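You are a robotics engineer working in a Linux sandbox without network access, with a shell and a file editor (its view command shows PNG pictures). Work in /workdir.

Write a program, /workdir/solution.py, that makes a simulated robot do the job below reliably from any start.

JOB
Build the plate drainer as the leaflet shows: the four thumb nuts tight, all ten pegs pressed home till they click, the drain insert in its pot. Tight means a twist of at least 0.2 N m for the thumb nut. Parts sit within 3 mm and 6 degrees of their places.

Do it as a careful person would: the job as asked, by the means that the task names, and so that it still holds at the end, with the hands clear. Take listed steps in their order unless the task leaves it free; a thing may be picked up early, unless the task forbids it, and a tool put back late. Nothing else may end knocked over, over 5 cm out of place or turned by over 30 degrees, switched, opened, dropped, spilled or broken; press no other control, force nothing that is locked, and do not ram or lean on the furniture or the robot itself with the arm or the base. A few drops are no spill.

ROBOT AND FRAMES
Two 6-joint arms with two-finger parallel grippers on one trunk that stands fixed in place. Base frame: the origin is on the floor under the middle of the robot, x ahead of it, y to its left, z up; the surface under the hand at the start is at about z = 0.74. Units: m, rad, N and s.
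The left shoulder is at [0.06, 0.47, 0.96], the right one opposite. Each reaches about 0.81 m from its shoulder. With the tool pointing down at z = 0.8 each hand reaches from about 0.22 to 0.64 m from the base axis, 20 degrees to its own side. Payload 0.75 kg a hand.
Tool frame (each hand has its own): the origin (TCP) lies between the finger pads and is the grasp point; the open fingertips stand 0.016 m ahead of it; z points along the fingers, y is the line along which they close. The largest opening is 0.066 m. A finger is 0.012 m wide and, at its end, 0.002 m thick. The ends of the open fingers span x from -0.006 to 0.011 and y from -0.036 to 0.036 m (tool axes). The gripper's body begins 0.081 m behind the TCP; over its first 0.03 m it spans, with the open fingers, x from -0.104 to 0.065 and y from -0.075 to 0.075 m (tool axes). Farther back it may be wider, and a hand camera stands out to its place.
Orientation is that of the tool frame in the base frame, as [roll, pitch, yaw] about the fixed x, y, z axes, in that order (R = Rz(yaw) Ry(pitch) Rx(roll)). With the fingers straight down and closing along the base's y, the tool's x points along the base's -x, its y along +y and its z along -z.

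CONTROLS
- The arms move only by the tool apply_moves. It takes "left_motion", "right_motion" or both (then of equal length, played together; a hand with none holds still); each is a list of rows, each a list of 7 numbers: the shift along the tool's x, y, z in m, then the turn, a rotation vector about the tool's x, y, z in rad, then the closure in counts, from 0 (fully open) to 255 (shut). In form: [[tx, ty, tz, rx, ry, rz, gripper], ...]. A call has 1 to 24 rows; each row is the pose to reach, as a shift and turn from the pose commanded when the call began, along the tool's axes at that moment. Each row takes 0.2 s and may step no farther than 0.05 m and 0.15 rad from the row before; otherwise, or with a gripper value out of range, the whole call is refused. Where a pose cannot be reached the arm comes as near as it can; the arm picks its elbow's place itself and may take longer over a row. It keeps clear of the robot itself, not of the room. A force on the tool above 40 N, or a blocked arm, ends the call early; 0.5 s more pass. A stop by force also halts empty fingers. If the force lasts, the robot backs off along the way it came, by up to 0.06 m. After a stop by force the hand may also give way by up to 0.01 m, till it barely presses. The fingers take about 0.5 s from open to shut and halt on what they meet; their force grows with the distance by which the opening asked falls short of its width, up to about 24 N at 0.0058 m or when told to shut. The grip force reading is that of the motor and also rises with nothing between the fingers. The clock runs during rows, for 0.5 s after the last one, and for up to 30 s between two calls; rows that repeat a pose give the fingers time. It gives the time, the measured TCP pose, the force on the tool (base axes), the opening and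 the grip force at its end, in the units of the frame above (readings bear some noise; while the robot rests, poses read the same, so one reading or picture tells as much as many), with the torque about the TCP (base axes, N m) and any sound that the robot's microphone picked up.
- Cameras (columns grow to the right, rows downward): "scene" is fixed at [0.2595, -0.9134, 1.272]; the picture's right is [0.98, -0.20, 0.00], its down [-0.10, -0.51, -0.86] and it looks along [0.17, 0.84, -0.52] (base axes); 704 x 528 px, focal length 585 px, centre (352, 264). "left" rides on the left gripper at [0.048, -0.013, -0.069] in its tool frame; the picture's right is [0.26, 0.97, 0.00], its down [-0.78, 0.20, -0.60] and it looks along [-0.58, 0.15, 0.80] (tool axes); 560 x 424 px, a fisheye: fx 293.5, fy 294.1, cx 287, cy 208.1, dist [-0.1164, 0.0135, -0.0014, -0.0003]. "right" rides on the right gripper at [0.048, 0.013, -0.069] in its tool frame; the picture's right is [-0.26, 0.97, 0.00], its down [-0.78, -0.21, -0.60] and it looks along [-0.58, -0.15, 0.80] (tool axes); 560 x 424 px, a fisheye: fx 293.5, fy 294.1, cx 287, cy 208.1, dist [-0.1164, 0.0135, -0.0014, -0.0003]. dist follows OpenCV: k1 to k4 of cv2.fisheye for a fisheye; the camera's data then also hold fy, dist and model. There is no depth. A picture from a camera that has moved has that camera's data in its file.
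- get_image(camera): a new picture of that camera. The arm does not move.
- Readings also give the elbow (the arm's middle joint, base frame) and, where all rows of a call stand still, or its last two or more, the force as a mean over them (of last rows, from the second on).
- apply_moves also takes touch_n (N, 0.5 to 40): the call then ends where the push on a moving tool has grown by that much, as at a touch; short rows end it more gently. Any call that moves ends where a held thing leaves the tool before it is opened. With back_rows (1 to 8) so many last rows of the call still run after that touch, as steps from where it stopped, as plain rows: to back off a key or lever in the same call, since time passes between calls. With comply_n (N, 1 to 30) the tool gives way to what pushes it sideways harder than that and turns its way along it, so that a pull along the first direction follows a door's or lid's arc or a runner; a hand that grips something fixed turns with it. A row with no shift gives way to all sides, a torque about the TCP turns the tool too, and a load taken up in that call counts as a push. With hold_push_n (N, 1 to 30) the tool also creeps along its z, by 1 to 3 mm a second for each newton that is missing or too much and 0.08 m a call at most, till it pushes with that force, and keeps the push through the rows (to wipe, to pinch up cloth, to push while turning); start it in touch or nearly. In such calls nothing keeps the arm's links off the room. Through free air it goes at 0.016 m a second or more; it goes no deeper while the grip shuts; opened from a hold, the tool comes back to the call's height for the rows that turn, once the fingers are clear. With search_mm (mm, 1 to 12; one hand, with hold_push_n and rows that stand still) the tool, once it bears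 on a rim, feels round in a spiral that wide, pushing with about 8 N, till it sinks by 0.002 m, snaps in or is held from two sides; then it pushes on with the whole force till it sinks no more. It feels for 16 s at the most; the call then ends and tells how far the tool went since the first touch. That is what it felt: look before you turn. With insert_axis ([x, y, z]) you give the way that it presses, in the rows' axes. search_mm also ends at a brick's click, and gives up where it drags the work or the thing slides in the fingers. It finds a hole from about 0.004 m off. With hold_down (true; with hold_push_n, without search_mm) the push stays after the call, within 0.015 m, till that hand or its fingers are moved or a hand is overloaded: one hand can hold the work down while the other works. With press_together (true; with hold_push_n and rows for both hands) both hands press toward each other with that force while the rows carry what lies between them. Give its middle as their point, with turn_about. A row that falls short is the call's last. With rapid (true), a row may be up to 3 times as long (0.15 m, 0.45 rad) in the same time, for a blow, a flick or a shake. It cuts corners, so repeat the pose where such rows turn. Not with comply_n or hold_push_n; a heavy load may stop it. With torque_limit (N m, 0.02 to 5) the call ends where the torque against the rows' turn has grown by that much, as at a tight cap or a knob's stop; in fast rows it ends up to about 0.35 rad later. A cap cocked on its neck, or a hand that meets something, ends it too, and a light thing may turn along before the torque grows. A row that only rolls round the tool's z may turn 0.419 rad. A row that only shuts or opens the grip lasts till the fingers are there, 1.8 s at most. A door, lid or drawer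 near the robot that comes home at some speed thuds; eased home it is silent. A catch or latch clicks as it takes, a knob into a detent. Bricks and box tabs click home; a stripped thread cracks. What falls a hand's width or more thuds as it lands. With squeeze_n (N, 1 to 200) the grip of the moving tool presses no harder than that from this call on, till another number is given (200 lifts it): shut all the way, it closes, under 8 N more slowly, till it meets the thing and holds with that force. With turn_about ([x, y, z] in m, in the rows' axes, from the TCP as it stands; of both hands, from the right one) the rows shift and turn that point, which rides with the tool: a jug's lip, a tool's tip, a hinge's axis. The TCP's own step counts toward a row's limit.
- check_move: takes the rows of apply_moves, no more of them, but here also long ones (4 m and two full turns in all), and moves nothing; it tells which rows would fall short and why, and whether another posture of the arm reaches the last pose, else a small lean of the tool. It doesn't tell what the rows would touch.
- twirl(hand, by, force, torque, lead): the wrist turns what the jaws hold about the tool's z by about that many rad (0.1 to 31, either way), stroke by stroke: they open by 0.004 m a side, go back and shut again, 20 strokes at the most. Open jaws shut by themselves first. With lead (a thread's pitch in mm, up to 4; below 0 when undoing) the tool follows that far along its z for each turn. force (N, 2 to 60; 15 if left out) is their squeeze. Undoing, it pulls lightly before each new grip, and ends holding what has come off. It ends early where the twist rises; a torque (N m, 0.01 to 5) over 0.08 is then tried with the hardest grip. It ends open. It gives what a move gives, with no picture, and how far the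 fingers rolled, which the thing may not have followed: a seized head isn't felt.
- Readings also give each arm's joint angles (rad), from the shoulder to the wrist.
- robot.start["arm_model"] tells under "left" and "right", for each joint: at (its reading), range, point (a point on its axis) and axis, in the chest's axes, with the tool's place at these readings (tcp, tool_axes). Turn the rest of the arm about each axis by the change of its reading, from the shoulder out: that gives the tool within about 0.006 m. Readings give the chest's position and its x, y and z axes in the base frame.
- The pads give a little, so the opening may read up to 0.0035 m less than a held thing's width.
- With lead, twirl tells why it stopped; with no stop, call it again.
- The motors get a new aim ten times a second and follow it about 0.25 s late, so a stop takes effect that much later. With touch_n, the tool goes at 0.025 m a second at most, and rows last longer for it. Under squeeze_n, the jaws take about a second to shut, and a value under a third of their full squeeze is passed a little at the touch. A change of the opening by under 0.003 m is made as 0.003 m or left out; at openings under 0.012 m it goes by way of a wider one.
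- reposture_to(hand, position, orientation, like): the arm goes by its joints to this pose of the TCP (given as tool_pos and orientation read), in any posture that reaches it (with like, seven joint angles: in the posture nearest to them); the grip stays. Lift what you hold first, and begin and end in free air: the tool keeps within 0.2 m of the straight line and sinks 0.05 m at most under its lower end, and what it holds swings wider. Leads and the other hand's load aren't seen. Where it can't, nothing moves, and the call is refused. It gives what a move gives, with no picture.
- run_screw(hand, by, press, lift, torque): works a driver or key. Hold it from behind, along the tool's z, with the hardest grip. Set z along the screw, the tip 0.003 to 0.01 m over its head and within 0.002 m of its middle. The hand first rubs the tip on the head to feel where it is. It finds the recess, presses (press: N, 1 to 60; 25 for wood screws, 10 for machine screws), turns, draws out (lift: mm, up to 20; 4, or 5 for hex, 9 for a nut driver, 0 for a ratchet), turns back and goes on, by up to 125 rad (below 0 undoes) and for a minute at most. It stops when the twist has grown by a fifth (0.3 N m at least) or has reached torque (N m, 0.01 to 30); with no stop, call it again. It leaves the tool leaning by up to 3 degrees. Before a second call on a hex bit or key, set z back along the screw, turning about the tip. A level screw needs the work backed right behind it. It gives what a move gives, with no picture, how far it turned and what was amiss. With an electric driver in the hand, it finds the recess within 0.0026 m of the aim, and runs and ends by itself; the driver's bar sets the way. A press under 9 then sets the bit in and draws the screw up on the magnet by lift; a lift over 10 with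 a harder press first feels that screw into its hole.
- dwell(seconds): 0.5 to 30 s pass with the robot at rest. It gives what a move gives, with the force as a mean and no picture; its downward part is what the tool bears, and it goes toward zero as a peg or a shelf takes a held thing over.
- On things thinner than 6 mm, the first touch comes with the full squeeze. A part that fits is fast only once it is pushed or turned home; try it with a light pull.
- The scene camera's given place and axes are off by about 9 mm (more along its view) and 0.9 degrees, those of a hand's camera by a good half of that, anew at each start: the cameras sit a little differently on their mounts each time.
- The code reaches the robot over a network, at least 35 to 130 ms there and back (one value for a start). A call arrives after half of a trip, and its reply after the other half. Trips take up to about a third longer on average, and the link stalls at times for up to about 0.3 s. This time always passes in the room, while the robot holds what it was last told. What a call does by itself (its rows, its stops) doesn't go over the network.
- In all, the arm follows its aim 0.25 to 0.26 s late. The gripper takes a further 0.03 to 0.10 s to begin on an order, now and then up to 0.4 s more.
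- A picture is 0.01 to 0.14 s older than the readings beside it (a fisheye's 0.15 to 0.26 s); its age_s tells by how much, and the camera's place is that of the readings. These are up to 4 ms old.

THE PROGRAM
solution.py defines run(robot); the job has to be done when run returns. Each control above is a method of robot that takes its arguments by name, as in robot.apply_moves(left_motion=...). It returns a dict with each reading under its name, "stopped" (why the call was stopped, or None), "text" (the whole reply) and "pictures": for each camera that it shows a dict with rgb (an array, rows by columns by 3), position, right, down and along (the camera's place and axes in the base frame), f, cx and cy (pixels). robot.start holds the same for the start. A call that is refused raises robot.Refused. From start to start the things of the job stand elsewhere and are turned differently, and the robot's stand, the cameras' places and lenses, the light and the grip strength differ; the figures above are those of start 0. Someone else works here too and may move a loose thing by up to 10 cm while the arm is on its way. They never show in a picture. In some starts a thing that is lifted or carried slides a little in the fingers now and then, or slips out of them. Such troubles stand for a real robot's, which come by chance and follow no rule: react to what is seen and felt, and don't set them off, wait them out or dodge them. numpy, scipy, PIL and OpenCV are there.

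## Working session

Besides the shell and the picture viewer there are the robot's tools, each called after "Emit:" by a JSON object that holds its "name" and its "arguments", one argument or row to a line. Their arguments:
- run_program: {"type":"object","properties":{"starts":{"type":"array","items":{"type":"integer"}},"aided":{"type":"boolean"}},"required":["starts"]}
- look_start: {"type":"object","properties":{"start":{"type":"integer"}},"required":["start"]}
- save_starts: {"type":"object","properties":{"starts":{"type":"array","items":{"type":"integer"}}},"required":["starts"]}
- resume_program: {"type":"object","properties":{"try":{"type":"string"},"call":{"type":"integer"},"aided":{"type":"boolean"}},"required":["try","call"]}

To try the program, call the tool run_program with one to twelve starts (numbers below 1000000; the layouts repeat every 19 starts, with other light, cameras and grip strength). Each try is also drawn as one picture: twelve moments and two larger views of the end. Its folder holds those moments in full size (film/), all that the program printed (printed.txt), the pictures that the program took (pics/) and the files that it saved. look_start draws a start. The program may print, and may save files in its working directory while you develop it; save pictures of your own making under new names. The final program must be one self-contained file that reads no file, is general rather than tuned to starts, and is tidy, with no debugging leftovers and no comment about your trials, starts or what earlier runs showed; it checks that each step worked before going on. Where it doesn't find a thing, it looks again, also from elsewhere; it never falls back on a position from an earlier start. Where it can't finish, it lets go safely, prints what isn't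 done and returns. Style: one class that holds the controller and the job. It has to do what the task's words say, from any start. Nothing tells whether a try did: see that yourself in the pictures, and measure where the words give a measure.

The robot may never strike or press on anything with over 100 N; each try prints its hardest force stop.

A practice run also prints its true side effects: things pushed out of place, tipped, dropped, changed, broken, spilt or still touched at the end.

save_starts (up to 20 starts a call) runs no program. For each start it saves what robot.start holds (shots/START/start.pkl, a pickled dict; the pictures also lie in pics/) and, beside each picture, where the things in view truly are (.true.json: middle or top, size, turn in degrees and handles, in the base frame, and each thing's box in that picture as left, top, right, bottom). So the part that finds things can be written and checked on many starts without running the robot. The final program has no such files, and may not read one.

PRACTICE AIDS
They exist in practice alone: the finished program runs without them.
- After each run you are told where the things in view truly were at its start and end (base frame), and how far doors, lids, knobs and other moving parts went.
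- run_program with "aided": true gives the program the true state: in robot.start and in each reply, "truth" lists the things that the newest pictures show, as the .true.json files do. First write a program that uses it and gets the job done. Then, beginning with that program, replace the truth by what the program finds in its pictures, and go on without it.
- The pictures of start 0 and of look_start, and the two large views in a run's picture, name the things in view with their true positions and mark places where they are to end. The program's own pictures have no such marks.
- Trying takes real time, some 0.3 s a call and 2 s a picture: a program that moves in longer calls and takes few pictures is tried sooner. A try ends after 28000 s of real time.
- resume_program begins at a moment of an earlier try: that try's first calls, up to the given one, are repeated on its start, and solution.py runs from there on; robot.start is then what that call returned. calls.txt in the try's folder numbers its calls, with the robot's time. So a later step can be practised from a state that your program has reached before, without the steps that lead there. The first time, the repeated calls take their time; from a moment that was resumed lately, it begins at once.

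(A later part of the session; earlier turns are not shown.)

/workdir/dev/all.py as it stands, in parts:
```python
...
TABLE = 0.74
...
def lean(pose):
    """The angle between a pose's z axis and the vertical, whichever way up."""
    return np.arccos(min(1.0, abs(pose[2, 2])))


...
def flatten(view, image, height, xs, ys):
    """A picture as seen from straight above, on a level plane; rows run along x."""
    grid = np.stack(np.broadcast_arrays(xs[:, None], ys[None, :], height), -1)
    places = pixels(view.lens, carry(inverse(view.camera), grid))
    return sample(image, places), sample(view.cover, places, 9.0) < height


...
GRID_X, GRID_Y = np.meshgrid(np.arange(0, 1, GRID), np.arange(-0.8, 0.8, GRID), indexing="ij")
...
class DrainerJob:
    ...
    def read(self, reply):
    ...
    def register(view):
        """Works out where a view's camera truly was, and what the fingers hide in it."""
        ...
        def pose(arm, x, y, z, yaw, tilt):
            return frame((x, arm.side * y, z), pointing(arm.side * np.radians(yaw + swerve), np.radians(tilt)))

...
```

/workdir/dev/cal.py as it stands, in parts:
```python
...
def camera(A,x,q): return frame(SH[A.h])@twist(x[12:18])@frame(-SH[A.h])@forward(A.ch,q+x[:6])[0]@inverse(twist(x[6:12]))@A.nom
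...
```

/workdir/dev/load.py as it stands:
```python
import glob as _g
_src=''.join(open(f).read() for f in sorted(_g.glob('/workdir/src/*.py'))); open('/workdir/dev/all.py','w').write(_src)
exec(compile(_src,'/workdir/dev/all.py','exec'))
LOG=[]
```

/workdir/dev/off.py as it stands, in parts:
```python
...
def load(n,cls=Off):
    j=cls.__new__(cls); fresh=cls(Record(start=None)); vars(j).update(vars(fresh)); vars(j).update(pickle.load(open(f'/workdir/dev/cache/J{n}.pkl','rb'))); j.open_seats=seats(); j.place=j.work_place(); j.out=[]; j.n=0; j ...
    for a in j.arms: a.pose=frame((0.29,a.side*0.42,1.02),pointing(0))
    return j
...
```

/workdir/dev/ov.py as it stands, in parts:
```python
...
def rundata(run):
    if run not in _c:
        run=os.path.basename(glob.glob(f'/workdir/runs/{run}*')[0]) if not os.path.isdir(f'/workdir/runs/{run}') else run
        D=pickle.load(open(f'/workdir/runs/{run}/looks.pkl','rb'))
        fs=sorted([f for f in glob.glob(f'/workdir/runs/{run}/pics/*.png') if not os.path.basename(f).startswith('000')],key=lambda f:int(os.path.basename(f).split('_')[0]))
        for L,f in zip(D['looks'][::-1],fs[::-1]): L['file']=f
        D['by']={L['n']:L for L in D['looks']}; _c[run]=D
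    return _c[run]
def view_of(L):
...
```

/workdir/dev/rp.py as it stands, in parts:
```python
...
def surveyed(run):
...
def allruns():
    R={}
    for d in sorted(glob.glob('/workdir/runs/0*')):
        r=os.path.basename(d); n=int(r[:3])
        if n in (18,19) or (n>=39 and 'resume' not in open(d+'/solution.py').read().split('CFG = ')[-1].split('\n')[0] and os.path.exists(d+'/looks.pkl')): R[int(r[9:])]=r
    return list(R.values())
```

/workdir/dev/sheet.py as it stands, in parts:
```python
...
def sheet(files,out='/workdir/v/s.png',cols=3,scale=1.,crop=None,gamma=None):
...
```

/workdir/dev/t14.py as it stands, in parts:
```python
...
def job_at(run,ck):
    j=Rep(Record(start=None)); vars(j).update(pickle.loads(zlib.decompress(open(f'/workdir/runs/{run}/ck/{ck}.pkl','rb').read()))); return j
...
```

```bash
cd /workdir && dev/lg 044_start46 'install far left nut' 42 175; echo ......; dev/lg 044_start46 '#396 ' 62 175
```

```text
> install far left nut
> restage nut@(521.5,-492.5,747.3) l0
> pick nut@(521.5,-492.5,747.3) l0 right a0.66 r0.0 o44 c3.6
#309 509.8 R19 (530.8,-483.2,817.4) s0.559 q-0.77 F[3,5,24] Tz0.42 w64.4 e(2.6,0.4,18.3) 022202
- sight_loose nut@(521.5,-492.5,747.3) l0 = None [1 fits s0.82 n72 d(0.3,0.7,0.4) r(-0.6,-0.1,0.8)]
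#311 511.4 R5 (533.5,-486.1,812.7) s0.560 q-0.77 F[-20,0,28] Tz0.46 w41.8 e(5.0,-3.2,25.2) 021200
#312 512.8 R4 (533.5,-485.8,812.5) s0.560 q-0.77 F[-11,0,28] Tz0.54 w42.2 e(5.0,-2.9,25.0) 222200
#313 514.2 R4 (534.0,-486.1,812.3) s0.560 q-0.77 F[2,3,32] Tz0.58 w42.2 e(5.5,-3.2,24.8) 022200
#314 515.6 R6 (537.8,-485.5,812.7) s0.561 q-0.74 F[15,3,4] Tz0.05 w43.3 STOP stopped in row 5 (right hand): the force on the tool passed its limit at 40 N (the readings are fr
#315 516.4 R1 (537.3,-486.0,814.4) s0.561 q-0.75 F[4,1,-3] Tz-0.03 w43.3
#316 517.2 rep R0 (537.4,-485.9,814.4) s0.561 q-0.75 F[-4,-1,0] Tz-0.03 w43.3
#317 518.9 R6 (543.2,-477.9,855.4) s0.571 q-0.80 F[-2,0,-6] Tz0.02 w43.3 e(0.0,0.8,-0.7) 200020
> search nut [ 0.5218 -0.4919  0.7478]
#318 523.5 R20 (529.0,-490.9,892.3) s0.468 q1.16 F[11,0,-2] Tz-0.04 w65.9
#319 525.9 R9 (522.6,-492.4,901.0) s0.445 q1.50 F[9,-2,-1] Tz-0.03 w65.9 e(0.8,-0.6,1.0) 002202
#321 530.2 R18 (521.4,-491.2,896.1) s0.445 q-0.01 F[-4,0,1] Tz0.04 w65.9 e(-0.4,0.6,-3.9) 221020
#323 534.4 R18 (521.5,-494.6,896.2) s0.444 q-1.50 F[-2,0,1] Tz0.06 w65.9 e(-0.3,-2.7,-3.8) 022100
- sight_base  = None 
> restage nut@(520.9,-491.9,747.3) l0
> pick nut@(520.9,-491.9,747.3) l0 right a0.52 r0.0 o44 c5.6
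#325 538.4 R13 (528.2,-481.9,818.5) s0.548 q-1.02 F[-11,2,24] Tz0.35 w63.6 e(2.1,1.2,18.3) 222002
- sight_loose nut@(520.9,-491.9,747.3) l0 = None [1 fits s0.81 n71 d(1.0,0.1,0.7) r(-0.4,0.3,0.1)]
#327 539.9 R4 (528.7,-482.2,798.0) s0.550 q-1.04 F[-17,0,15] Tz0.30 w42.2 e(1.5,0.8,9.0) 020200
#328 540.8 R2 (528.4,-482.4,796.5) s0.550 q-1.03 F[-1,3,15] Tz0.28 w42.2 e(1.3,0.6,7.5) 022100
#329 542.4 R5 (532.1,-482.9,771.0) s0.552 q-1.00 F[-17,2,20] Tz0.56 w41.4 e(4.9,0.1,12.0) 020201
#330 543.6 R1 (532.6,-484.4,769.5) s0.552 q-1.01 F[-3,1,-1] Tz-0.01 w0.0
#331 544.4 R1 (532.6,-484.4,769.6) s0.553 q-1.01 F[-8,0,0] Tz0.04 w43.7
#332 546.1 R6 (536.6,-477.4,811.0) s0.558 q-1.04 F[-2,0,-5] Tz0.03 w43.7 e(-1.7,1.2,-1.2) 200220
> search nut [ 0.522  -0.4918  0.748 ]
#333 550.8 R20 (532.4,-487.8,885.7) s0.478 q0.95 F[12,0,0] Tz-0.01 w65.9
#334 553.2 R9 (523.3,-492.5,900.9) s0.445 q1.50 F[10,0,0] Tz-0.09 w65.9 e(1.3,-0.8,0.9) 002202
#336 557.5 R18 (520.7,-490.3,897.2) s0.445 q-0.01 F[-5,1,1] Tz0.02 w65.9 e(-1.3,1.5,-2.8) 221120
#338 561.8 R18 (522.4,-494.3,894.8) s0.445 q-1.52 F[0,0,2] Tz0.03 w65.9 e(0.4,-2.6,-5.2) 022100
- sight_base  = None 
> restage nut@(504.6,-504.0,747.4) l0
> pick nut@(504.6,-504.0,747.4) l0 right a0.66 r0.0 o44 c1.9
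#340 567.2 R18 (512.3,-494.3,795.1) s0.544 q-0.60 F[1,1,3] Tz-0.02 w65.9 e(-0.1,1.7,-4.1) 222202
- sight_loose nut@(504.6,-504.0,747.4) l0 = None [1 fits s0.76 n81 d(-0.2,0.5,0.2) r(-0.8,0.1,0.7)]
#342 568.2 R2 (511.1,-495.8,781.8) s0.543 q-0.59 F[-4,0,2] Tz-0.01 w43.7 e(-1.2,-0.3,-5.6) 022102
#343 569.6 R4 (513.5,-495.4,756.3) s0.546 q-0.56 F[-13,-1,7] Tz0.10 w43.7 e(1.2,0.1,-1.0) 220102
#344 570.4 R1 (513.9,-495.0,757.4) s0.547 q-0.56 F[-12,0,2] Tz-0.00 w25.9
#345 571.9 R5 (513.0,-494.8,781.3) s0.546 q-0.59 F[10,1,-6] Tz0.02 w25.9 e(-0.9,0.2,-1.1) 102120
......
#396 659.8 L1 (426.5,102.6,797.9) s0.522 q2.85 F[-3,4,-2] Tz0.00 w45.9
#397 663.5 L16 (427.9,102.1,798.6) s0.522 q-2.85 F[0,0,0] Tz0.05 w45.9
- sight_base  = (370.1,-35.3,740.0)l0 [1 fits s0.82 n49 d(0.1,0.9,0.0) r(0.0,-0.4,-2.5)]
- aim far left nut = (427.9,102.0,787.1)l0 [1 fits s0.82 n49 d(0.1,0.9,0.0) r(0.0,-0.4,-2.5)]
- standing left nut@(427.2,100.2,792.2) l0 far left nut = 0.004017 
#399 664.6 L2 (428.7,102.9,798.7) s0.522 q-2.85 F[2,-2,0] Tz-0.03 w45.9 e(0.9,-0.5,0.6) 211111
#400 665.8 L1 (428.4,102.6,798.7) s0.522 q-2.85 F[6,-5,1] Tz-0.05 w25.5
#401 669.6 L16 (428.7,101.7,799.8) s0.523 q2.85 F[-6,7,0] Tz-0.04 w25.2
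#402 670.9 L1 (428.8,101.6,800.1) s0.523 q2.85 F[-4,4,-1] Tz0.03 w46.2
#403 674.6 L16 (429.6,101.0,800.7) s0.524 q-2.84 F[-4,4,-2] Tz0.01 w46.2
- sight_base  = (370.8,-35.1,739.9)l0 [1 fits s0.79 n50 d(0.8,0.2,-0.1) r(-0.1,-0.5,-4.4)]
- aim far left nut = (429.3,101.9,787.0)l0 [1 fits s0.79 n50 d(0.8,0.2,-0.1) r(-0.1,-0.5,-4.4)]
- standing left nut@(427.7,101.1,791.1) l0 far left nut = 0.003436 
#405 675.7 L2 (429.5,103.7,795.0) s0.523 q-2.84 F[0,0,2] Tz-0.04 w46.2 e(0.1,0.5,-2.5) 222111
#406 676.9 L1 (428.6,104.4,794.7) s0.523 q-2.80 F[-1,1,0] Tz0.76 w38.1
#407 678.2 L16 (438.6,114.1,794.8) s0.523 q-2.04 F[6,2,0] Tz-0.08 w18.1 STOP stopped in row 4 (left hand): the torque grew by the amount asked; the commanded pose is now the m
> tighten left
#408 679.6 L4 (436.8,104.1,832.6) s0.527 q-2.08 F[1,-1,-4] Tz-0.01 w0.0 e(-1.9,-10.0,12.8) 100121
#409 680.8 L1 (431.8,98.0,833.8) s0.527 q-2.11 F[-1,1,-4] Tz0.04 w46.2
#410 682.2 L4 (431.4,97.4,834.5) s0.527 q-2.86 F[2,-2,-4] Tz0.00 w46.2
- sight_base  = None [3 fits s0.48 n73 d(-6.3,-11.9,-0.1) r(-0.1,-0.1,11.4)]
- aim far left nut = None [3 fits s0.48 n73 d(-6.3,-11.9,-0.1) r(-0.1,-0.1,11.4)]
#412 684.1 L5 (429.0,88.9,879.0) s0.533 q-2.90 F[3,-1,-4] Tz0.04 w46.2 e(-2.4,-8.5,14.5) 100121
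- sight_base  = None [3 fits s0.27 n116 d(-5.6,0.6,0.0) r(-0.0,-0.1,7.0)]
- aim far left nut = None [3 fits s0.27 n116 d(-5.6,0.6,0.0) r(-0.0,-0.1,7.0)]
#414 685.9 L5 (425.2,81.9,924.6) s0.541 q-2.94 F[0,1,-5] Tz0.03 w46.2 e(-3.8,-7.0,15.6) 100121
- standing left nut@(429.2,100.9,790.4) l0 far left nut = ASTRAY 
> search nut [0.4292 0.1009 0.7904]
#415 686.7 rep L0 (425.7,81.7,925.0) s0.541 q-2.94 F[2,-3,0] Tz0.01 w46.2
#416 691.3 L20 (428.6,91.5,912.7) s0.521 q-0.59 F[9,-10,0] Tz-0.03 w65.9
#417 695.9 L20 (429.6,102.1,901.3) s0.501 q1.50 F[6,-6,-1] Tz-0.02 w65.9 e(0.4,1.2,1.3) 202202
#419 700.2 L18 (429.4,100.2,900.6) s0.504 q-0.01 F[-6,6,0] Tz0.00 w65.9 e(0.2,-0.7,0.6) 020120
#421 704.4 L18 (429.7,100.7,901.1) s0.503 q-1.50 F[5,-7,-1] Tz0.07 w65.9 e(0.5,-0.2,1.1) 202100
- sight_base  = None 
> pick nut@(421.0,90.5,787.9) l0 left a0.00 r0.0 o44 c0.1
#423 709.7 L20 (421.2,90.3,841.8) s0.531 q0.22 F[2,-2,3] Tz-0.04 w65.9 e(0.2,-0.2,-0.6) 022102
- sight_loose nut@(421.0,90.5,787.9) l0 = None [1 fits s0.76 n84 d(0.2,0.4,1.3) r(0.2,-0.2,2.1)]
#425 710.9 L3 (420.5,91.4,830.5) s0.528 q0.22 F[0,-1,3] Tz0.01 w42.9 e(-0.6,0.6,-1.1) 222101
#426 712.3 L4 (421.7,91.5,800.2) s0.525 q0.22 F[2,-2,3] Tz0.03 w42.9 e(0.6,0.6,-1.4) 222101
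#427 713.6 L1 (421.4,91.3,800.1) s0.525 q0.22 F[0,-1,-2] Tz0.01 w24.1
#428 715.2 L5 (417.8,92.0,814.5) s0.528 q0.22 F[2,-4,-11] Tz0.02 w24.1 e(-3.6,0.7,-10.6) 100121
> fit_in left far left nut
> start left far left nut
#429 717.5 L8 (425.2,103.1,818.5) s0.526 q0.09 F[10,-13,-9] Tz0.06 w24.1 e(-3.9,1.0,-11.5) 202100
> line_up left far left nut (429.1,102.1,798.0)l0 None
- sight_held left False = True [1 fits s0.63 n91 d(0.2,0.3,-0.2) r(-2.6,4.2,-0.8)]
- sight_base  = None [2 fits s0.47 n98 d(7.3,2.2,0.2) r(1.9,-0.4,7.5)]
- aim far left nut = None [2 fits s0.47 n98 d(7.3,2.2,0.2) r(1.9,-0.4,7.5)]
#431 719.2 L4 (425.3,102.8,819.6) s0.527 q0.09 F[9,-12,-9] Tz0.04 w24.1 e(-3.8,0.7,-9.4) 202001
- sight_held left False = True [1 fits s0.63 n91 d(0.0,0.1,-0.0) r(-2.6,6.5,0.5)]
- sight_base  = None [2 fits s0.46 n103 d(8.5,2.5,0.3) r(2.0,-0.5,7.8)]
- aim far left nut = None [2 fits s0.46 n103 d(8.5,2.5,0.3) r(2.0,-0.5,7.8)]
#433 721.0 L5 (425.3,103.7,829.9) s0.529 q0.10 F[6,-9,-9] Tz0.04 w24.4 e(-3.8,1.6,-11.1) 202001
- sight_held left False = True [1 fits s0.64 n93 d(0.0,0.1,0.3) r(-2.3,3.3,0.3)]
- sight_base  = None [2 fits s0.52 n88 d(12.5,4.8,0.1) r(1.3,-0.6,9.8)]
- aim far left nut = None [2 fits s0.52 n88 d(12.5,4.8,0.1) r(1.3,-0.6,9.8)]
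> set_aside left
> put_down left (420.0,204.0,756.7)l0 (420.0,204.0,756.7)l0
#435 723.6 L9 (421.5,187.3,810.6) s0.452 q0.27 F[-2,-8,22] Tz-0.03 w24.1 e(2.0,-16.5,17.9) 222002
- sight_held left = True [1 fits s0.68 n90 d(-0.2,0.1,0.3) r(-3.2,14.9,0.2)]
#437 725.6 L7 (422.4,186.3,807.1) s0.449 q0.27 F[-3,2,3] Tz-0.06 w24.1 STOP stopped in row 7 (left hand): the force on the tool passed its limit at 47 N (the readings are from
#438 726.9 L1 (423.8,185.7,808.6) s0.450 q0.27 F[1,-1,-3] Tz-0.01 w42.2
```

```bash
cd /workdir && dev/lg 044_start49 'install pot' 75 175 | grep -v '^#'; grep -h -e 'standing.*insert' -e 'standing.* pot' runs/044_start46/log.txt runs/044_start49/log.txt | cut -c1-120; grep -n 'look #' runs/044_start49/log.txt | tail -22 | tr '\n' ' '
```

```text
> install pot
> pick pot@(519.7,-507.3,781.0) l0 right a0.00 r0.0 o66 c1.5
- sight_loose pot@(519.7,-507.3,781.0) l0 = None [1 fits s0.80 n233 d(-0.2,-0.3,-0.1) r(-0.2,1.6,5.8)]
> fit_in right pot
> start right pot
> line_up right pot (385.7,-126.3,815.6)l0 None
- sight_held right False = True [1 fits s0.65 n262 d(0.9,0.5,0.2) r(2.5,4.7,-0.8)]
- sight_base  = (398.6,-3.5,741.6)l0 [1 fits s0.75 n140 d(-0.7,0.0,1.6) r(-1.7,-0.4,-4.0)]
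- aim pot = (382.4,-128.8,787.8)l0 [1 fits s0.75 n140 d(-0.7,0.0,1.6) r(-1.7,-0.4,-4.0)]
> enter right pot (385.4,-125.8,817.6)l0 0 0
> lodge right pot (385.4,-125.8,817.6)l0
> sink right (385.4,-125.8,817.6)l0
> check pot@(382.5,-128.9,785.9) l0 pot
- sight_base  = (398.7,-3.5,741.6)l0 [1 fits s0.82 n163 d(0.1,-0.0,1.6) r(-1.5,-0.3,0.7)]
- aim pot = (382.6,-128.9,787.8)l0 [1 fits s0.82 n163 d(0.1,-0.0,1.6) r(-1.5,-0.3,0.7)]
- standing right pot@(382.5,-128.9,785.9) l0 pot = -0.0008757 
> bring_base 
CHECKPOINT 917 t 1416 wall 2821
> install insert
> pick insert@(442.9,-451.7,793.0) l0 right a0.00 r0.0 o33 c0.0
- sight_loose insert@(442.9,-451.7,793.0) l0 = None [1 fits s0.62 n113 d(-0.9,0.2,0.4) r(0.2,-2.7,-1.0)]
> fit_in right insert
> start right insert
> line_up right insert (385.7,-124.9,849.0)l0 None
- sight_held right False = True [1 fits s0.64 n138 d(0.4,0.2,0.8) r(7.6,-2.6,0.7)]
- sight_base  = (398.6,-3.8,742.2)l0 [1 fits s0.83 n128 d(-0.1,-0.3,2.2) r(-2.0,-0.3,1.0)]
- aim insert = (382.3,-128.8,801.7)l0 [4 fits s0.83 n128 d(-0.1,-0.3,2.2) r(-2.0,-0.3,1.0)]
> enter right insert (386.2,-124.6,852.5)l0 0 0
> lodge right insert (386.2,-124.6,852.5)l0
> sink right (386.2,-124.6,852.5)l0
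> check insert@(382.6,-129.3,802.0) l0 insert
- sight_base  = (398.6,-3.7,742.1)l0 [1 fits s0.82 n145 d(0.0,0.1,2.1) r(-2.0,-0.3,-1.1)]
- aim insert = (383.4,-128.5,800.4)l0 [4 fits s0.82 n145 d(0.0,0.1,2.1) r(-2.0,-0.3,-1.1)]
- standing right insert@(382.6,-129.3,802.0) l0 insert = 0.007418 
> check insert@(382.6,-128.8,807.8) l0 insert
- sight_base  = (398.7,-3.6,742.1)l0 [1 fits s0.82 n142 d(0.2,0.1,2.1) r(-1.7,-0.3,-0.2)]
- aim insert = (383.6,-128.3,800.0)l0 [4 fits s0.82 n142 d(0.2,0.1,2.1) r(-1.7,-0.3,-0.2)]
- standing right insert@(382.6,-128.8,807.8) l0 insert = 0.007774 
> pick insert@(382.7,-128.8,807.8) l0 right a0.00 r0.0 o33 c2.3
- sight_loose insert@(382.7,-128.8,807.8) l0 = None [1 fits s0.75 n46 d(-0.4,-0.3,0.4) r(-0.5,-1.0,-0.5)]
    - standing right pot@(380.4,-154.7,785.8) l0 pot = -4.9e-05 
    - standing right insert@(380.5,-155.0,804.3) l0 insert = 0.006124 
    - standing right insert@(378.9,-155.3,806.8) l0 insert = 0.006155 
    - standing right insert@(380.9,-155.1,803.2) l0 insert = 0.002959 
    - standing right pot@(382.5,-128.9,785.9) l0 pot = -0.0008757 
    - standing right insert@(382.6,-129.3,802.0) l0 insert = 0.007418 
    - standing right insert@(382.6,-128.8,807.8) l0 insert = 0.007774 
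    - standing right insert@(382.7,-129.2,805.1) l0 insert = 0.009627 
    - standing right insert@(383.0,-129.5,809.8) l0 insert = 0.007296 
    - standing right insert@(382.8,-129.0,804.5) l0 insert = 0.007304 
    - standing right insert@(382.9,-129.0,807.7) l0 insert = 0.007223 
    - standing right insert@(382.8,-129.4,803.9) l0 insert = 0.007261 
    - standing right insert@(382.9,-129.1,807.9) l0 insert = 0.007452 
    - standing right insert@(382.7,-129.3,805.8) l0 insert = 0.007176 
2173:    look #900 2192:        look #907 2219:      look #917 2234:    look #919 2253:        look #926 2286:      look #937 2292:      look #938 2302:    look #940 2321:        look #947 2355:      look #959 2361:      look #960 2371:    look #962 2390:        look #969 2425:      look #982 2431:      look #983 2441:    look #985 2460:        look #992 2497:      look #1007 2503:      look #1008 2513:    look #1010 2532:        look #1017 2564:      look #1028 
```

```bash
cd /workdir && ./py dev/ov.py 044_start49 926 937 044_start46 $(grep -B4 'standing right insert' runs/044_start46/log.txt | grep -o 'look #[0-9]*' | cut -d# -f2 | sed -n '1p;3p') -c 2 -s 0.7 -z 2
```

```text
(no output)
```

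View /workdir/v/s.png

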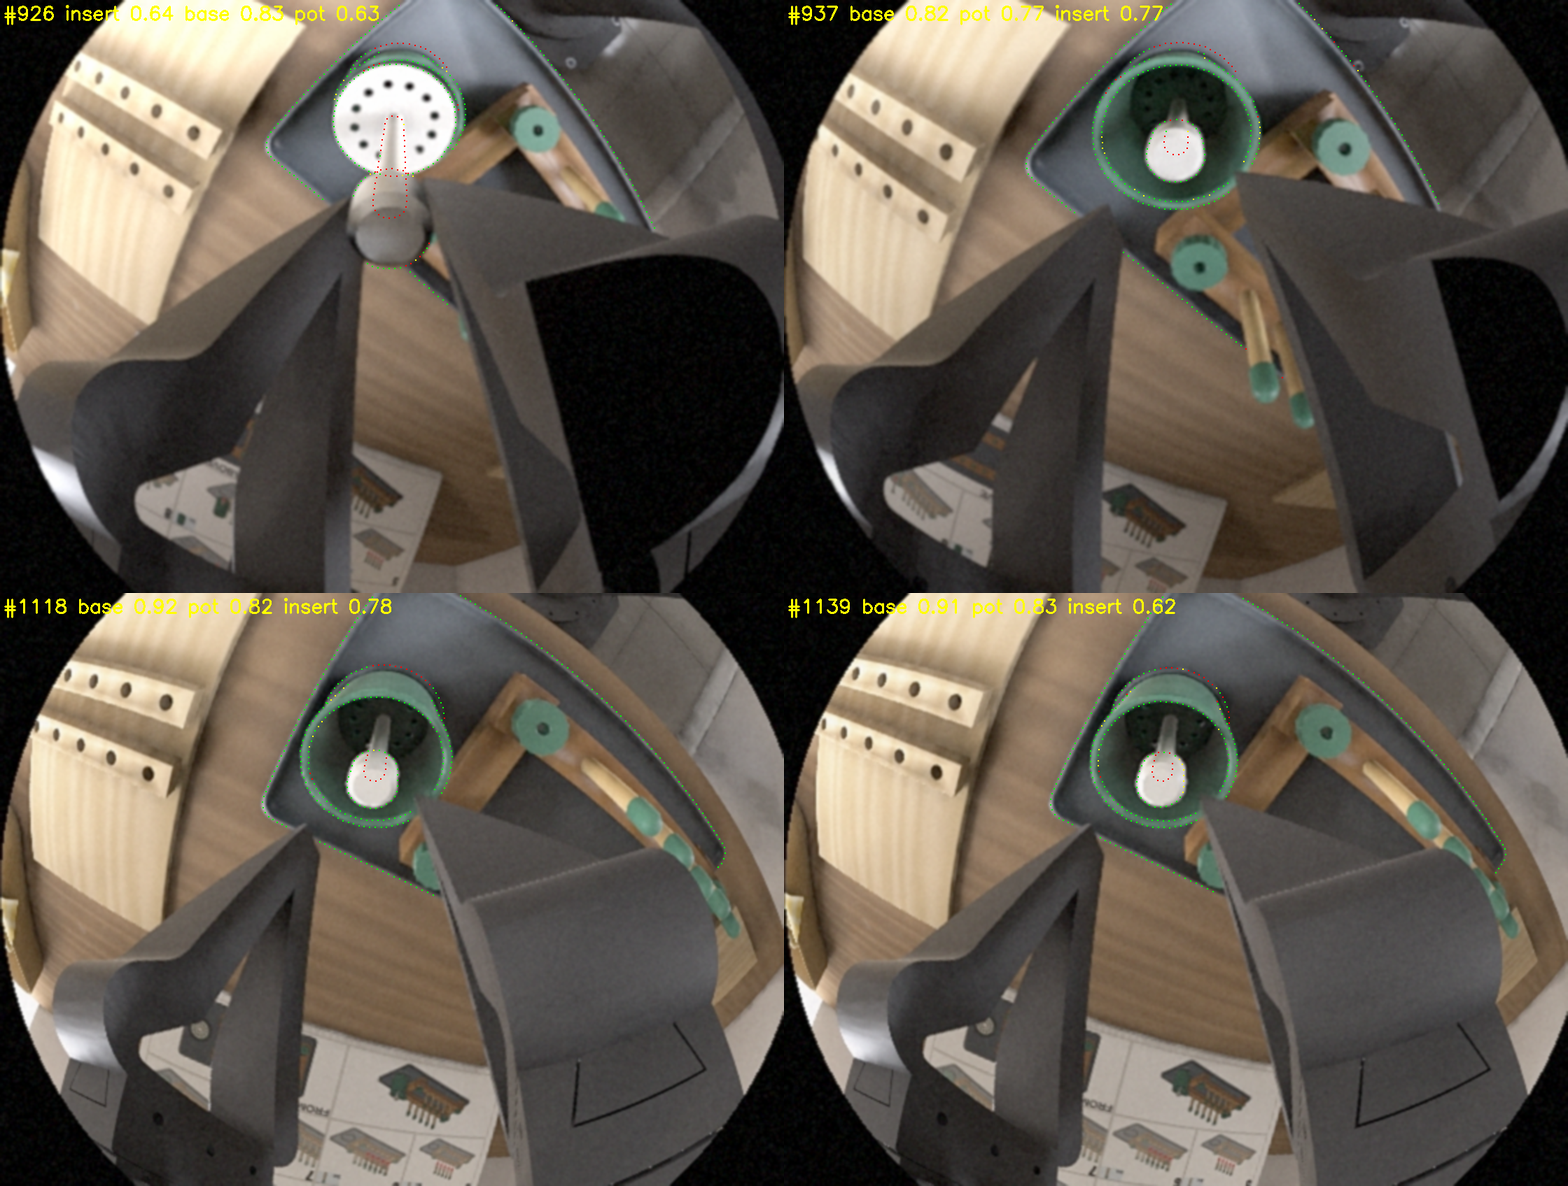

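```bash
cd /workdir && ./py dev/ov.py 044_start46 310 320 322 324 -c 2 -s 0.7 -z 2; cat > dev/t16.py <<'EOF'
exec(open('/workdir/dev/t14.py').read().split("if __name__")[0])
j=job_at('044_start46',308)
print('edge',j.edge)
for t in j.things:
    if t.pose[1,3]<-.15: print(t.kind,t.pose[:3,3],np.degrees(lean(t.pose)).round())
b=j.ground>TABLE+.14; b&=GRID_Y<-.4
print('basket x',GRID_X[b].min(),'y',GRID_Y[b].max())
EOF
./py dev/t16.py
```

```text
edge 0.27300000000000013
pot [ 0.4531 -0.5258  0.7802] 0.0
peg [ 0.4199 -0.2805  0.793 ] 0.0
peg [ 0.42   -0.3185  0.7927] 0.0
peg [ 0.4703 -0.4332  0.7924] 0.0
peg [ 0.4199 -0.3567  0.7924] 0.0
peg [ 0.4197 -0.395   0.793 ] 0.0
peg [ 0.4196 -0.433   0.7935] 0.0
peg [ 0.4697 -0.3948  0.7926] 0.0
peg [ 0.4697 -0.3568  0.7925] 0.0
peg [ 0.4697 -0.3183  0.7927] 0.0
peg [ 0.4696 -0.2808  0.7922] 0.0
nut [ 0.5215 -0.4925  0.7473] 0.0
nut [ 0.599  -0.2479  0.7523] 48.0
insert [ 0.7192 -0.3968  0.7569] 79.0
board [ 0.4797 -0.3571  0.7449] 0.0
basket x 0.54 y -0.5419999999999998
```

View /workdir/v/s.png

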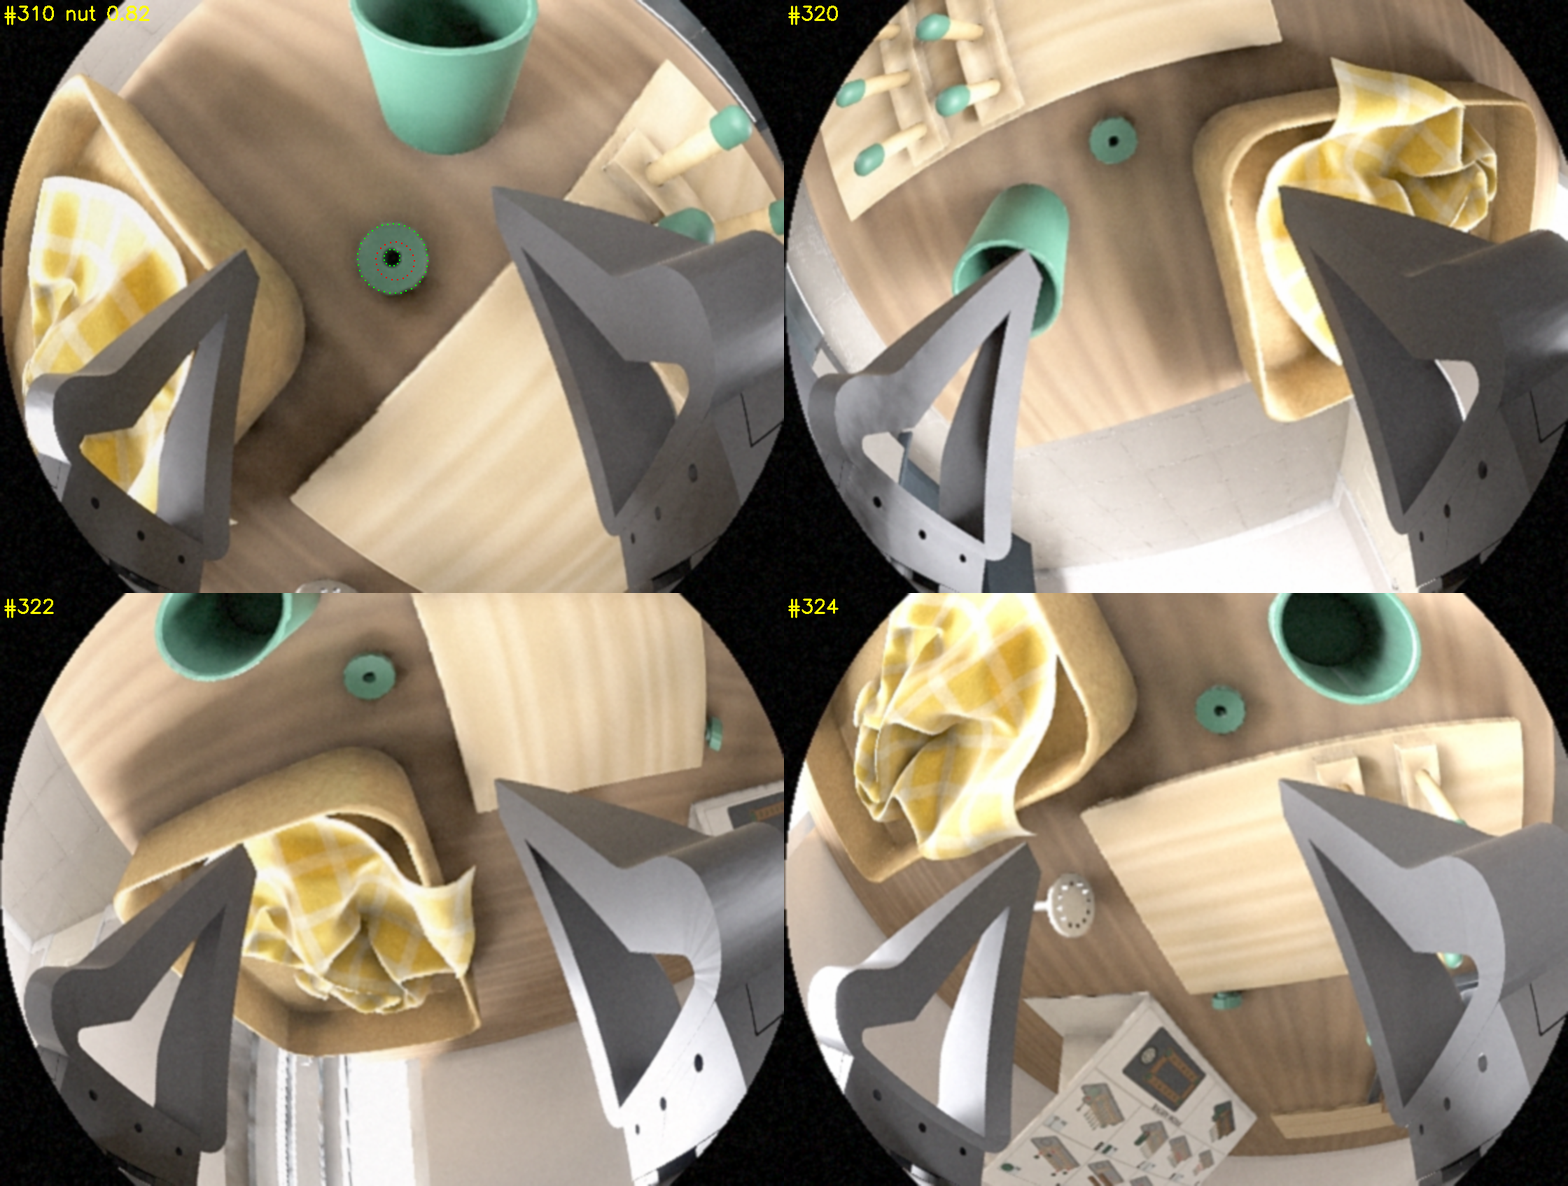

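```bash
cd /workdir && ls shots | tr '\n' ' '; ls shots/8 shots/8/pics 2>/dev/null | head -20; python3 - <<'EOF'
import json,glob
names=set()
for f in glob.glob('/workdir/shots/*/pics/*.true.json')+glob.glob('/workdir/shots/*/*.true.json'):
    d=json.load(open(f))
    L=d if isinstance(d,list) else d.get('things',d)
    for t in L: names.add(t.get('name'))
print(names)
EOF
cat dev/t11.py; ls dev/cache; cat dev/rp.py; cat dev/t1.py
```

```text
0 1 10 11 12 13 14 15 16 17 18 2 3 4 5 6 7 8 9 shots/8:
pics
start.pkl

shots/8/pics:
000_left.json
000_left.png
000_left.true.json
000_right.json
000_right.png
000_right.true.json
000_scene.json
000_scene.png
000_scene.true.json
{'plate peg', 'drain insert', 'short bearer', 'thumb nut', 'peg rail', 'cutlery pot', 'drainer base'}
exec(open('/workdir/dev/rp.py').read())
from sheet import sheet
ims=[]
for n in sys.argv[1:]:
    run=[r for r in allruns() if r[9:]==n][0]; j,V=surveyed(run); st=pickle.load(open(f'dev/cache/J{n}.pkl','rb'))
    arms={a.name:a for a in st['arms']}
    for v in V: v.arm=arms[v.arm.name]; j.register(v)
    xs,ys=np.arange(.2,.8,.0012),np.arange(-.65,.65,.0012); tot=0; W=0
    for v in V:
        im,sh=flatten(v,v.rgb,.752,xs,ys); x,y,z=v.camera[:3,3]; r=(xs[:,None]-x)**2+(ys-y)**2+.01; w=sh/r**5; tot=tot+w[...,None]*im; W=W+w
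    im=(255*(tot/(W[...,None]+1e-9)/255)**.7).astype(np.uint8).copy()
    for t in st['things']:
        P=carry(t.pose,SHAPES[t.kind][0].points); h=cv2.convexHull(np.c_[(P[:,1]+.65)/.0012,(P[:,0]-.2)/.0012].astype(np.int32)); cv2.polylines(im,[h],True,(255,0,0),1)
    ims.append(np.ascontiguousarray(im[::-1,::-1])); cv2.putText(ims[-1],n,(5,30),0,1,(255,255,255),2)
sheet(ims,'v/s.png',1,1)
018_start19.pkl
018_start20.pkl
018_start21.pkl
018_start22.pkl
018_start23.pkl
018_start24.pkl
018_start25.pkl
018_start26.pkl
018_start27.pkl
018_start28.pkl
019_start29.pkl
019_start30.pkl
019_start31.pkl
019_start33.pkl
019_start34.pkl
019_start35.pkl
019_start36.pkl
019_start37.pkl
J19.pkl
J20.pkl
J21.pkl
J22.pkl
J23.pkl
J24.pkl
J25.pkl
J26.pkl
J27.pkl
J28.pkl
J29.pkl
J30.pkl
J31.pkl
J33.pkl
J34.pkl
J35.pkl
J36.pkl
J37.pkl
J38.pkl
J40.pkl
J41.pkl
J42.pkl
K018_start19.pkl
K018_start20.pkl
K018_start21.pkl
K018_start22.pkl
K018_start23.pkl
K018_start24.pkl
K018_start25.pkl
K018_start26.pkl
K018_start27.pkl
K018_start28.pkl
K019_start29.pkl
K019_start30.pkl
K019_start31.pkl
K019_start33.pkl
K019_start34.pkl
K019_start35.pkl
K019_start36.pkl
K019_start37.pkl
T018_start19.pkl
T018_start20.pkl
T018_start21.pkl
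T018_start22.pkl
T018_start23.pkl
T018_start24.pkl
T018_start25.pkl
T018_start26.pkl
T018_start27.pkl
T018_start28.pkl
T019_start29.pkl
T019_start30.pkl
T019_start31.pkl
T019_start33.pkl
T019_start34.pkl
T019_start35.pkl
T019_start36.pkl
T019_start37.pkl
lag.pkl
"""offline replay of the survey: calibrate + take_stock"""
import sys,glob,os,pickle,json,time
sys.path.insert(0,'/workdir/dev')
_argv=sys.argv; sys.argv=sys.argv[:1]
exec(open('/workdir/dev/ov.py').read().split("if __name__")[0]); sys.argv=_argv
import multiprocessing as mp
class Rep(DrainerJob):
    def read(s,r):
        for a in s.arms: a.reading=np.eye(4)
def surveyed(run):
    j=Rep(Record(start=None)); V=[]
    if os.path.exists(f'/workdir/runs/{run}/looks.pkl'): Ls=rundata(run)['looks'][:26]
    else:
        import data; Ls=[]
        for h in ('left','right'):
            for d in [d for d in data.load(run)[1] if d['h']==h][:13]:
                Ls.append(dict(file=d['f'],lens={k:d['c'][k] for k in ('f','fy','cx','cy','dist')},width=d['w'],given=d['C'],reading=d['tool'],arm=h))
    for L in Ls:
        v=view_of({k:x for k,x in L.items() if k!='camera'}); v.arm=j.arms[L['arm']=='right']; V.append(v)
    return j,V
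def allruns():
    R={}
    for d in sorted(glob.glob('/workdir/runs/0*')):
        r=os.path.basename(d); n=int(r[:3])
        if n in (18,19) or (n>=39 and 'resume' not in open(d+'/solution.py').read().split('CFG = ')[-1].split('\n')[0] and os.path.exists(d+'/looks.pkl')): R[int(r[9:])]=r
    return list(R.values())
exec(open('/workdir/dev/rp.py').read())
def one(run):
    cv2.setNumThreads(1); t0=time.time(); j,V=surveyed(run); n=[]
    adj=j.adjust
    def adjust(s): n.append('%d+%d'%tuple(sum(v.arm is a for v,_ in s) for a in j.arms)); return adj(s)
    j.adjust=adjust; j.calibrate(V); t1=time.time()
    if not j.base: return run+' NO BASE '+str(n)
    j.take_stock(V); o='%s(%d) %s base %s cal %ds stock %ds '%(run,int(run[9:])%19,' '.join(n),np.round(j.base.pose[:2,3]*1000),t1-t0,time.time()-t1)
    o+=' '.join('%s!!%d'%(k,len(j.of_kind(k))) for k,c in COUNTS.items() if len(j.of_kind(k))!=c)
    pickle.dump({k:v for k,v in vars(j).items() if k not in('robot','adjust')},open('dev/cache/J%s.pkl'%run[9:],'wb')); return o
R=[r for r in allruns() if len(sys.argv)<2 or r[9:] in sys.argv[1:]]
with mp.Pool(2) as p:
    for o in p.imap(one,R): print(o,flush=True)
```

```bash
cd /workdir && cat > dev/t17.py <<'EOF'
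exec(open('/workdir/dev/rp.py').read())
from sheet import sheet
ims=[]; H=float(sys.argv[1])
for n in sys.argv[2:]:
    run=[r for r in allruns() if r[9:]==n][0]; j,V=surveyed(run); st=pickle.load(open(f'dev/cache/J{n}.pkl','rb'))
    arms={a.name:a for a in st['arms']}
    for v in V: v.arm=arms[v.arm.name]; j.register(v)
    c=.0015; xs,ys=np.arange(.4,.85,c),np.arange(-.8,-.35,c); tot=0; W=0
    for v in V:
        im,sh=flatten(v,v.rgb,H,xs,ys); x,y,z=v.camera[:3,3]; r=(xs[:,None]-x)**2+(ys-y)**2+.01; w=sh/r**5; tot=tot+w[...,None]*im; W=W+w
    im=(255*(tot/(W[...,None]+1e-9)/255)**.7).astype(np.uint8).copy()
    b=(st['ground']>TABLE+.14)&(GRID_Y<-.4); x0,y0=GRID_X[b].min(),GRID_Y[b].max()
    cv2.rectangle(im,(0,int((x0-.4)/c)),(int((y0+.8)/c),999),(255,0,0),1)
    ims.append(np.ascontiguousarray(im[::-1,::-1])); cv2.putText(ims[-1],'%s e%.3f y%.3f'%(n,st['edge'],y0),(5,20),0,.6,(255,255,255),2)
sheet(ims,'v/s.png',5,1)
EOF
./py dev/t1.py 39 43 46 49; ./py dev/t17.py 0.80 19 20 21 22 23 24 25 26 27 28 29 30 31 33 34 35 36 37 46 49
```

```text
044_start39(1) 8+9 8+9 8+9 base [481. -11.] cal 7s stock 6s 
044_start43(5) 5+8 6+8 6+8 base [523. -62.] cal 7s stock 10s 
044_start46(8) 6+6 6+8 6+8 base [530. -50.] cal 4s stock 11s 
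044_start49(11) 5+8 6+8 6+8 base [569.   2.] cal 4s stock 7s 
```

View /workdir/v/s.png

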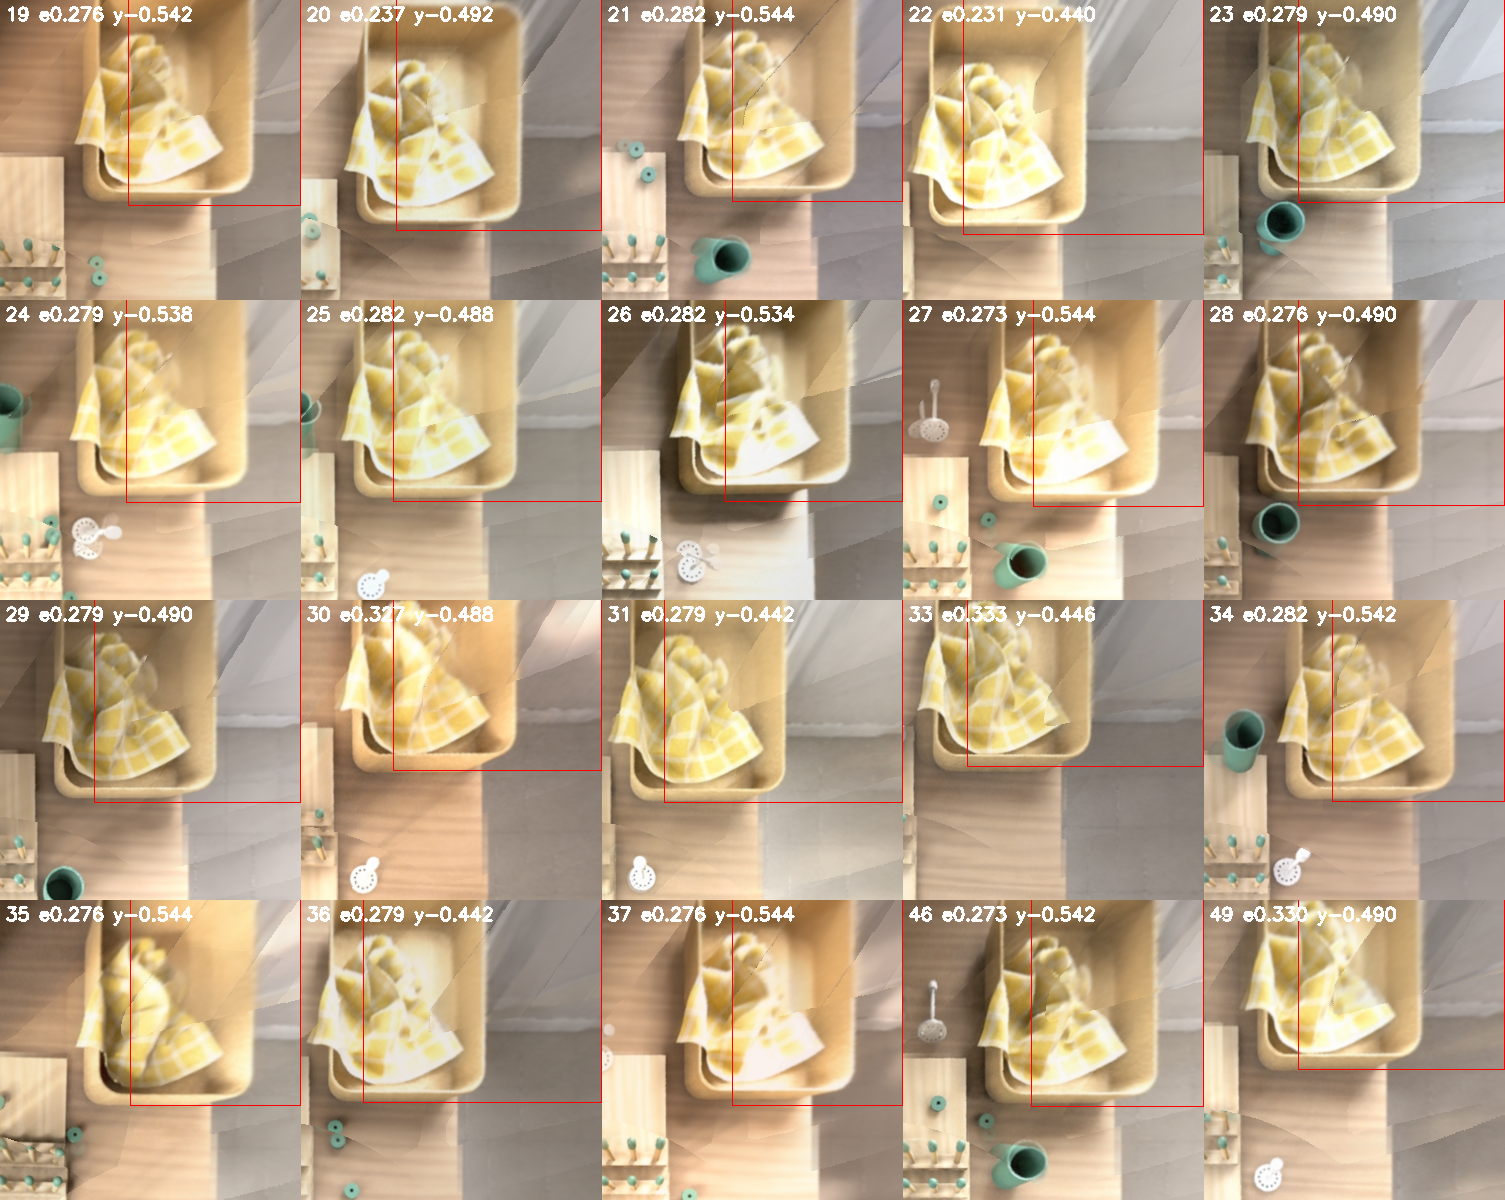

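```bash
cd /workdir && cat > dev/t18.py <<'EOF'
exec(open('/workdir/dev/t14.py').read().split("if __name__")[0])
from sheet import sheet
D=rundata('044_start46'); ims=[]
for H in (.78,.80,.82):
  for n in (320,322,324,310):
    v=view_of(D['by'][n]); c=.001; xs,ys=np.arange(.5,.82,c),np.arange(-.74,-.42,c)
    im,sh=flatten(v,v.rgb,H,xs,ys); im=(255*(im*sh[...,None]/255)**.9).astype(np.uint8).copy()
    for k in range(0,320,20): im[k,::4]=(255,0,0); im[::4,k]=(255,0,0)
    im=np.ascontiguousarray(im[::-1,::-1]); cv2.putText(im,'%d z%.2f'%(n,H),(5,20),0,.6,(0,0,255),2); ims.append(im)
sheet(ims,'v/s.png',4,1.2)
EOF
./py dev/t18.py
```

```text
(no output)
```

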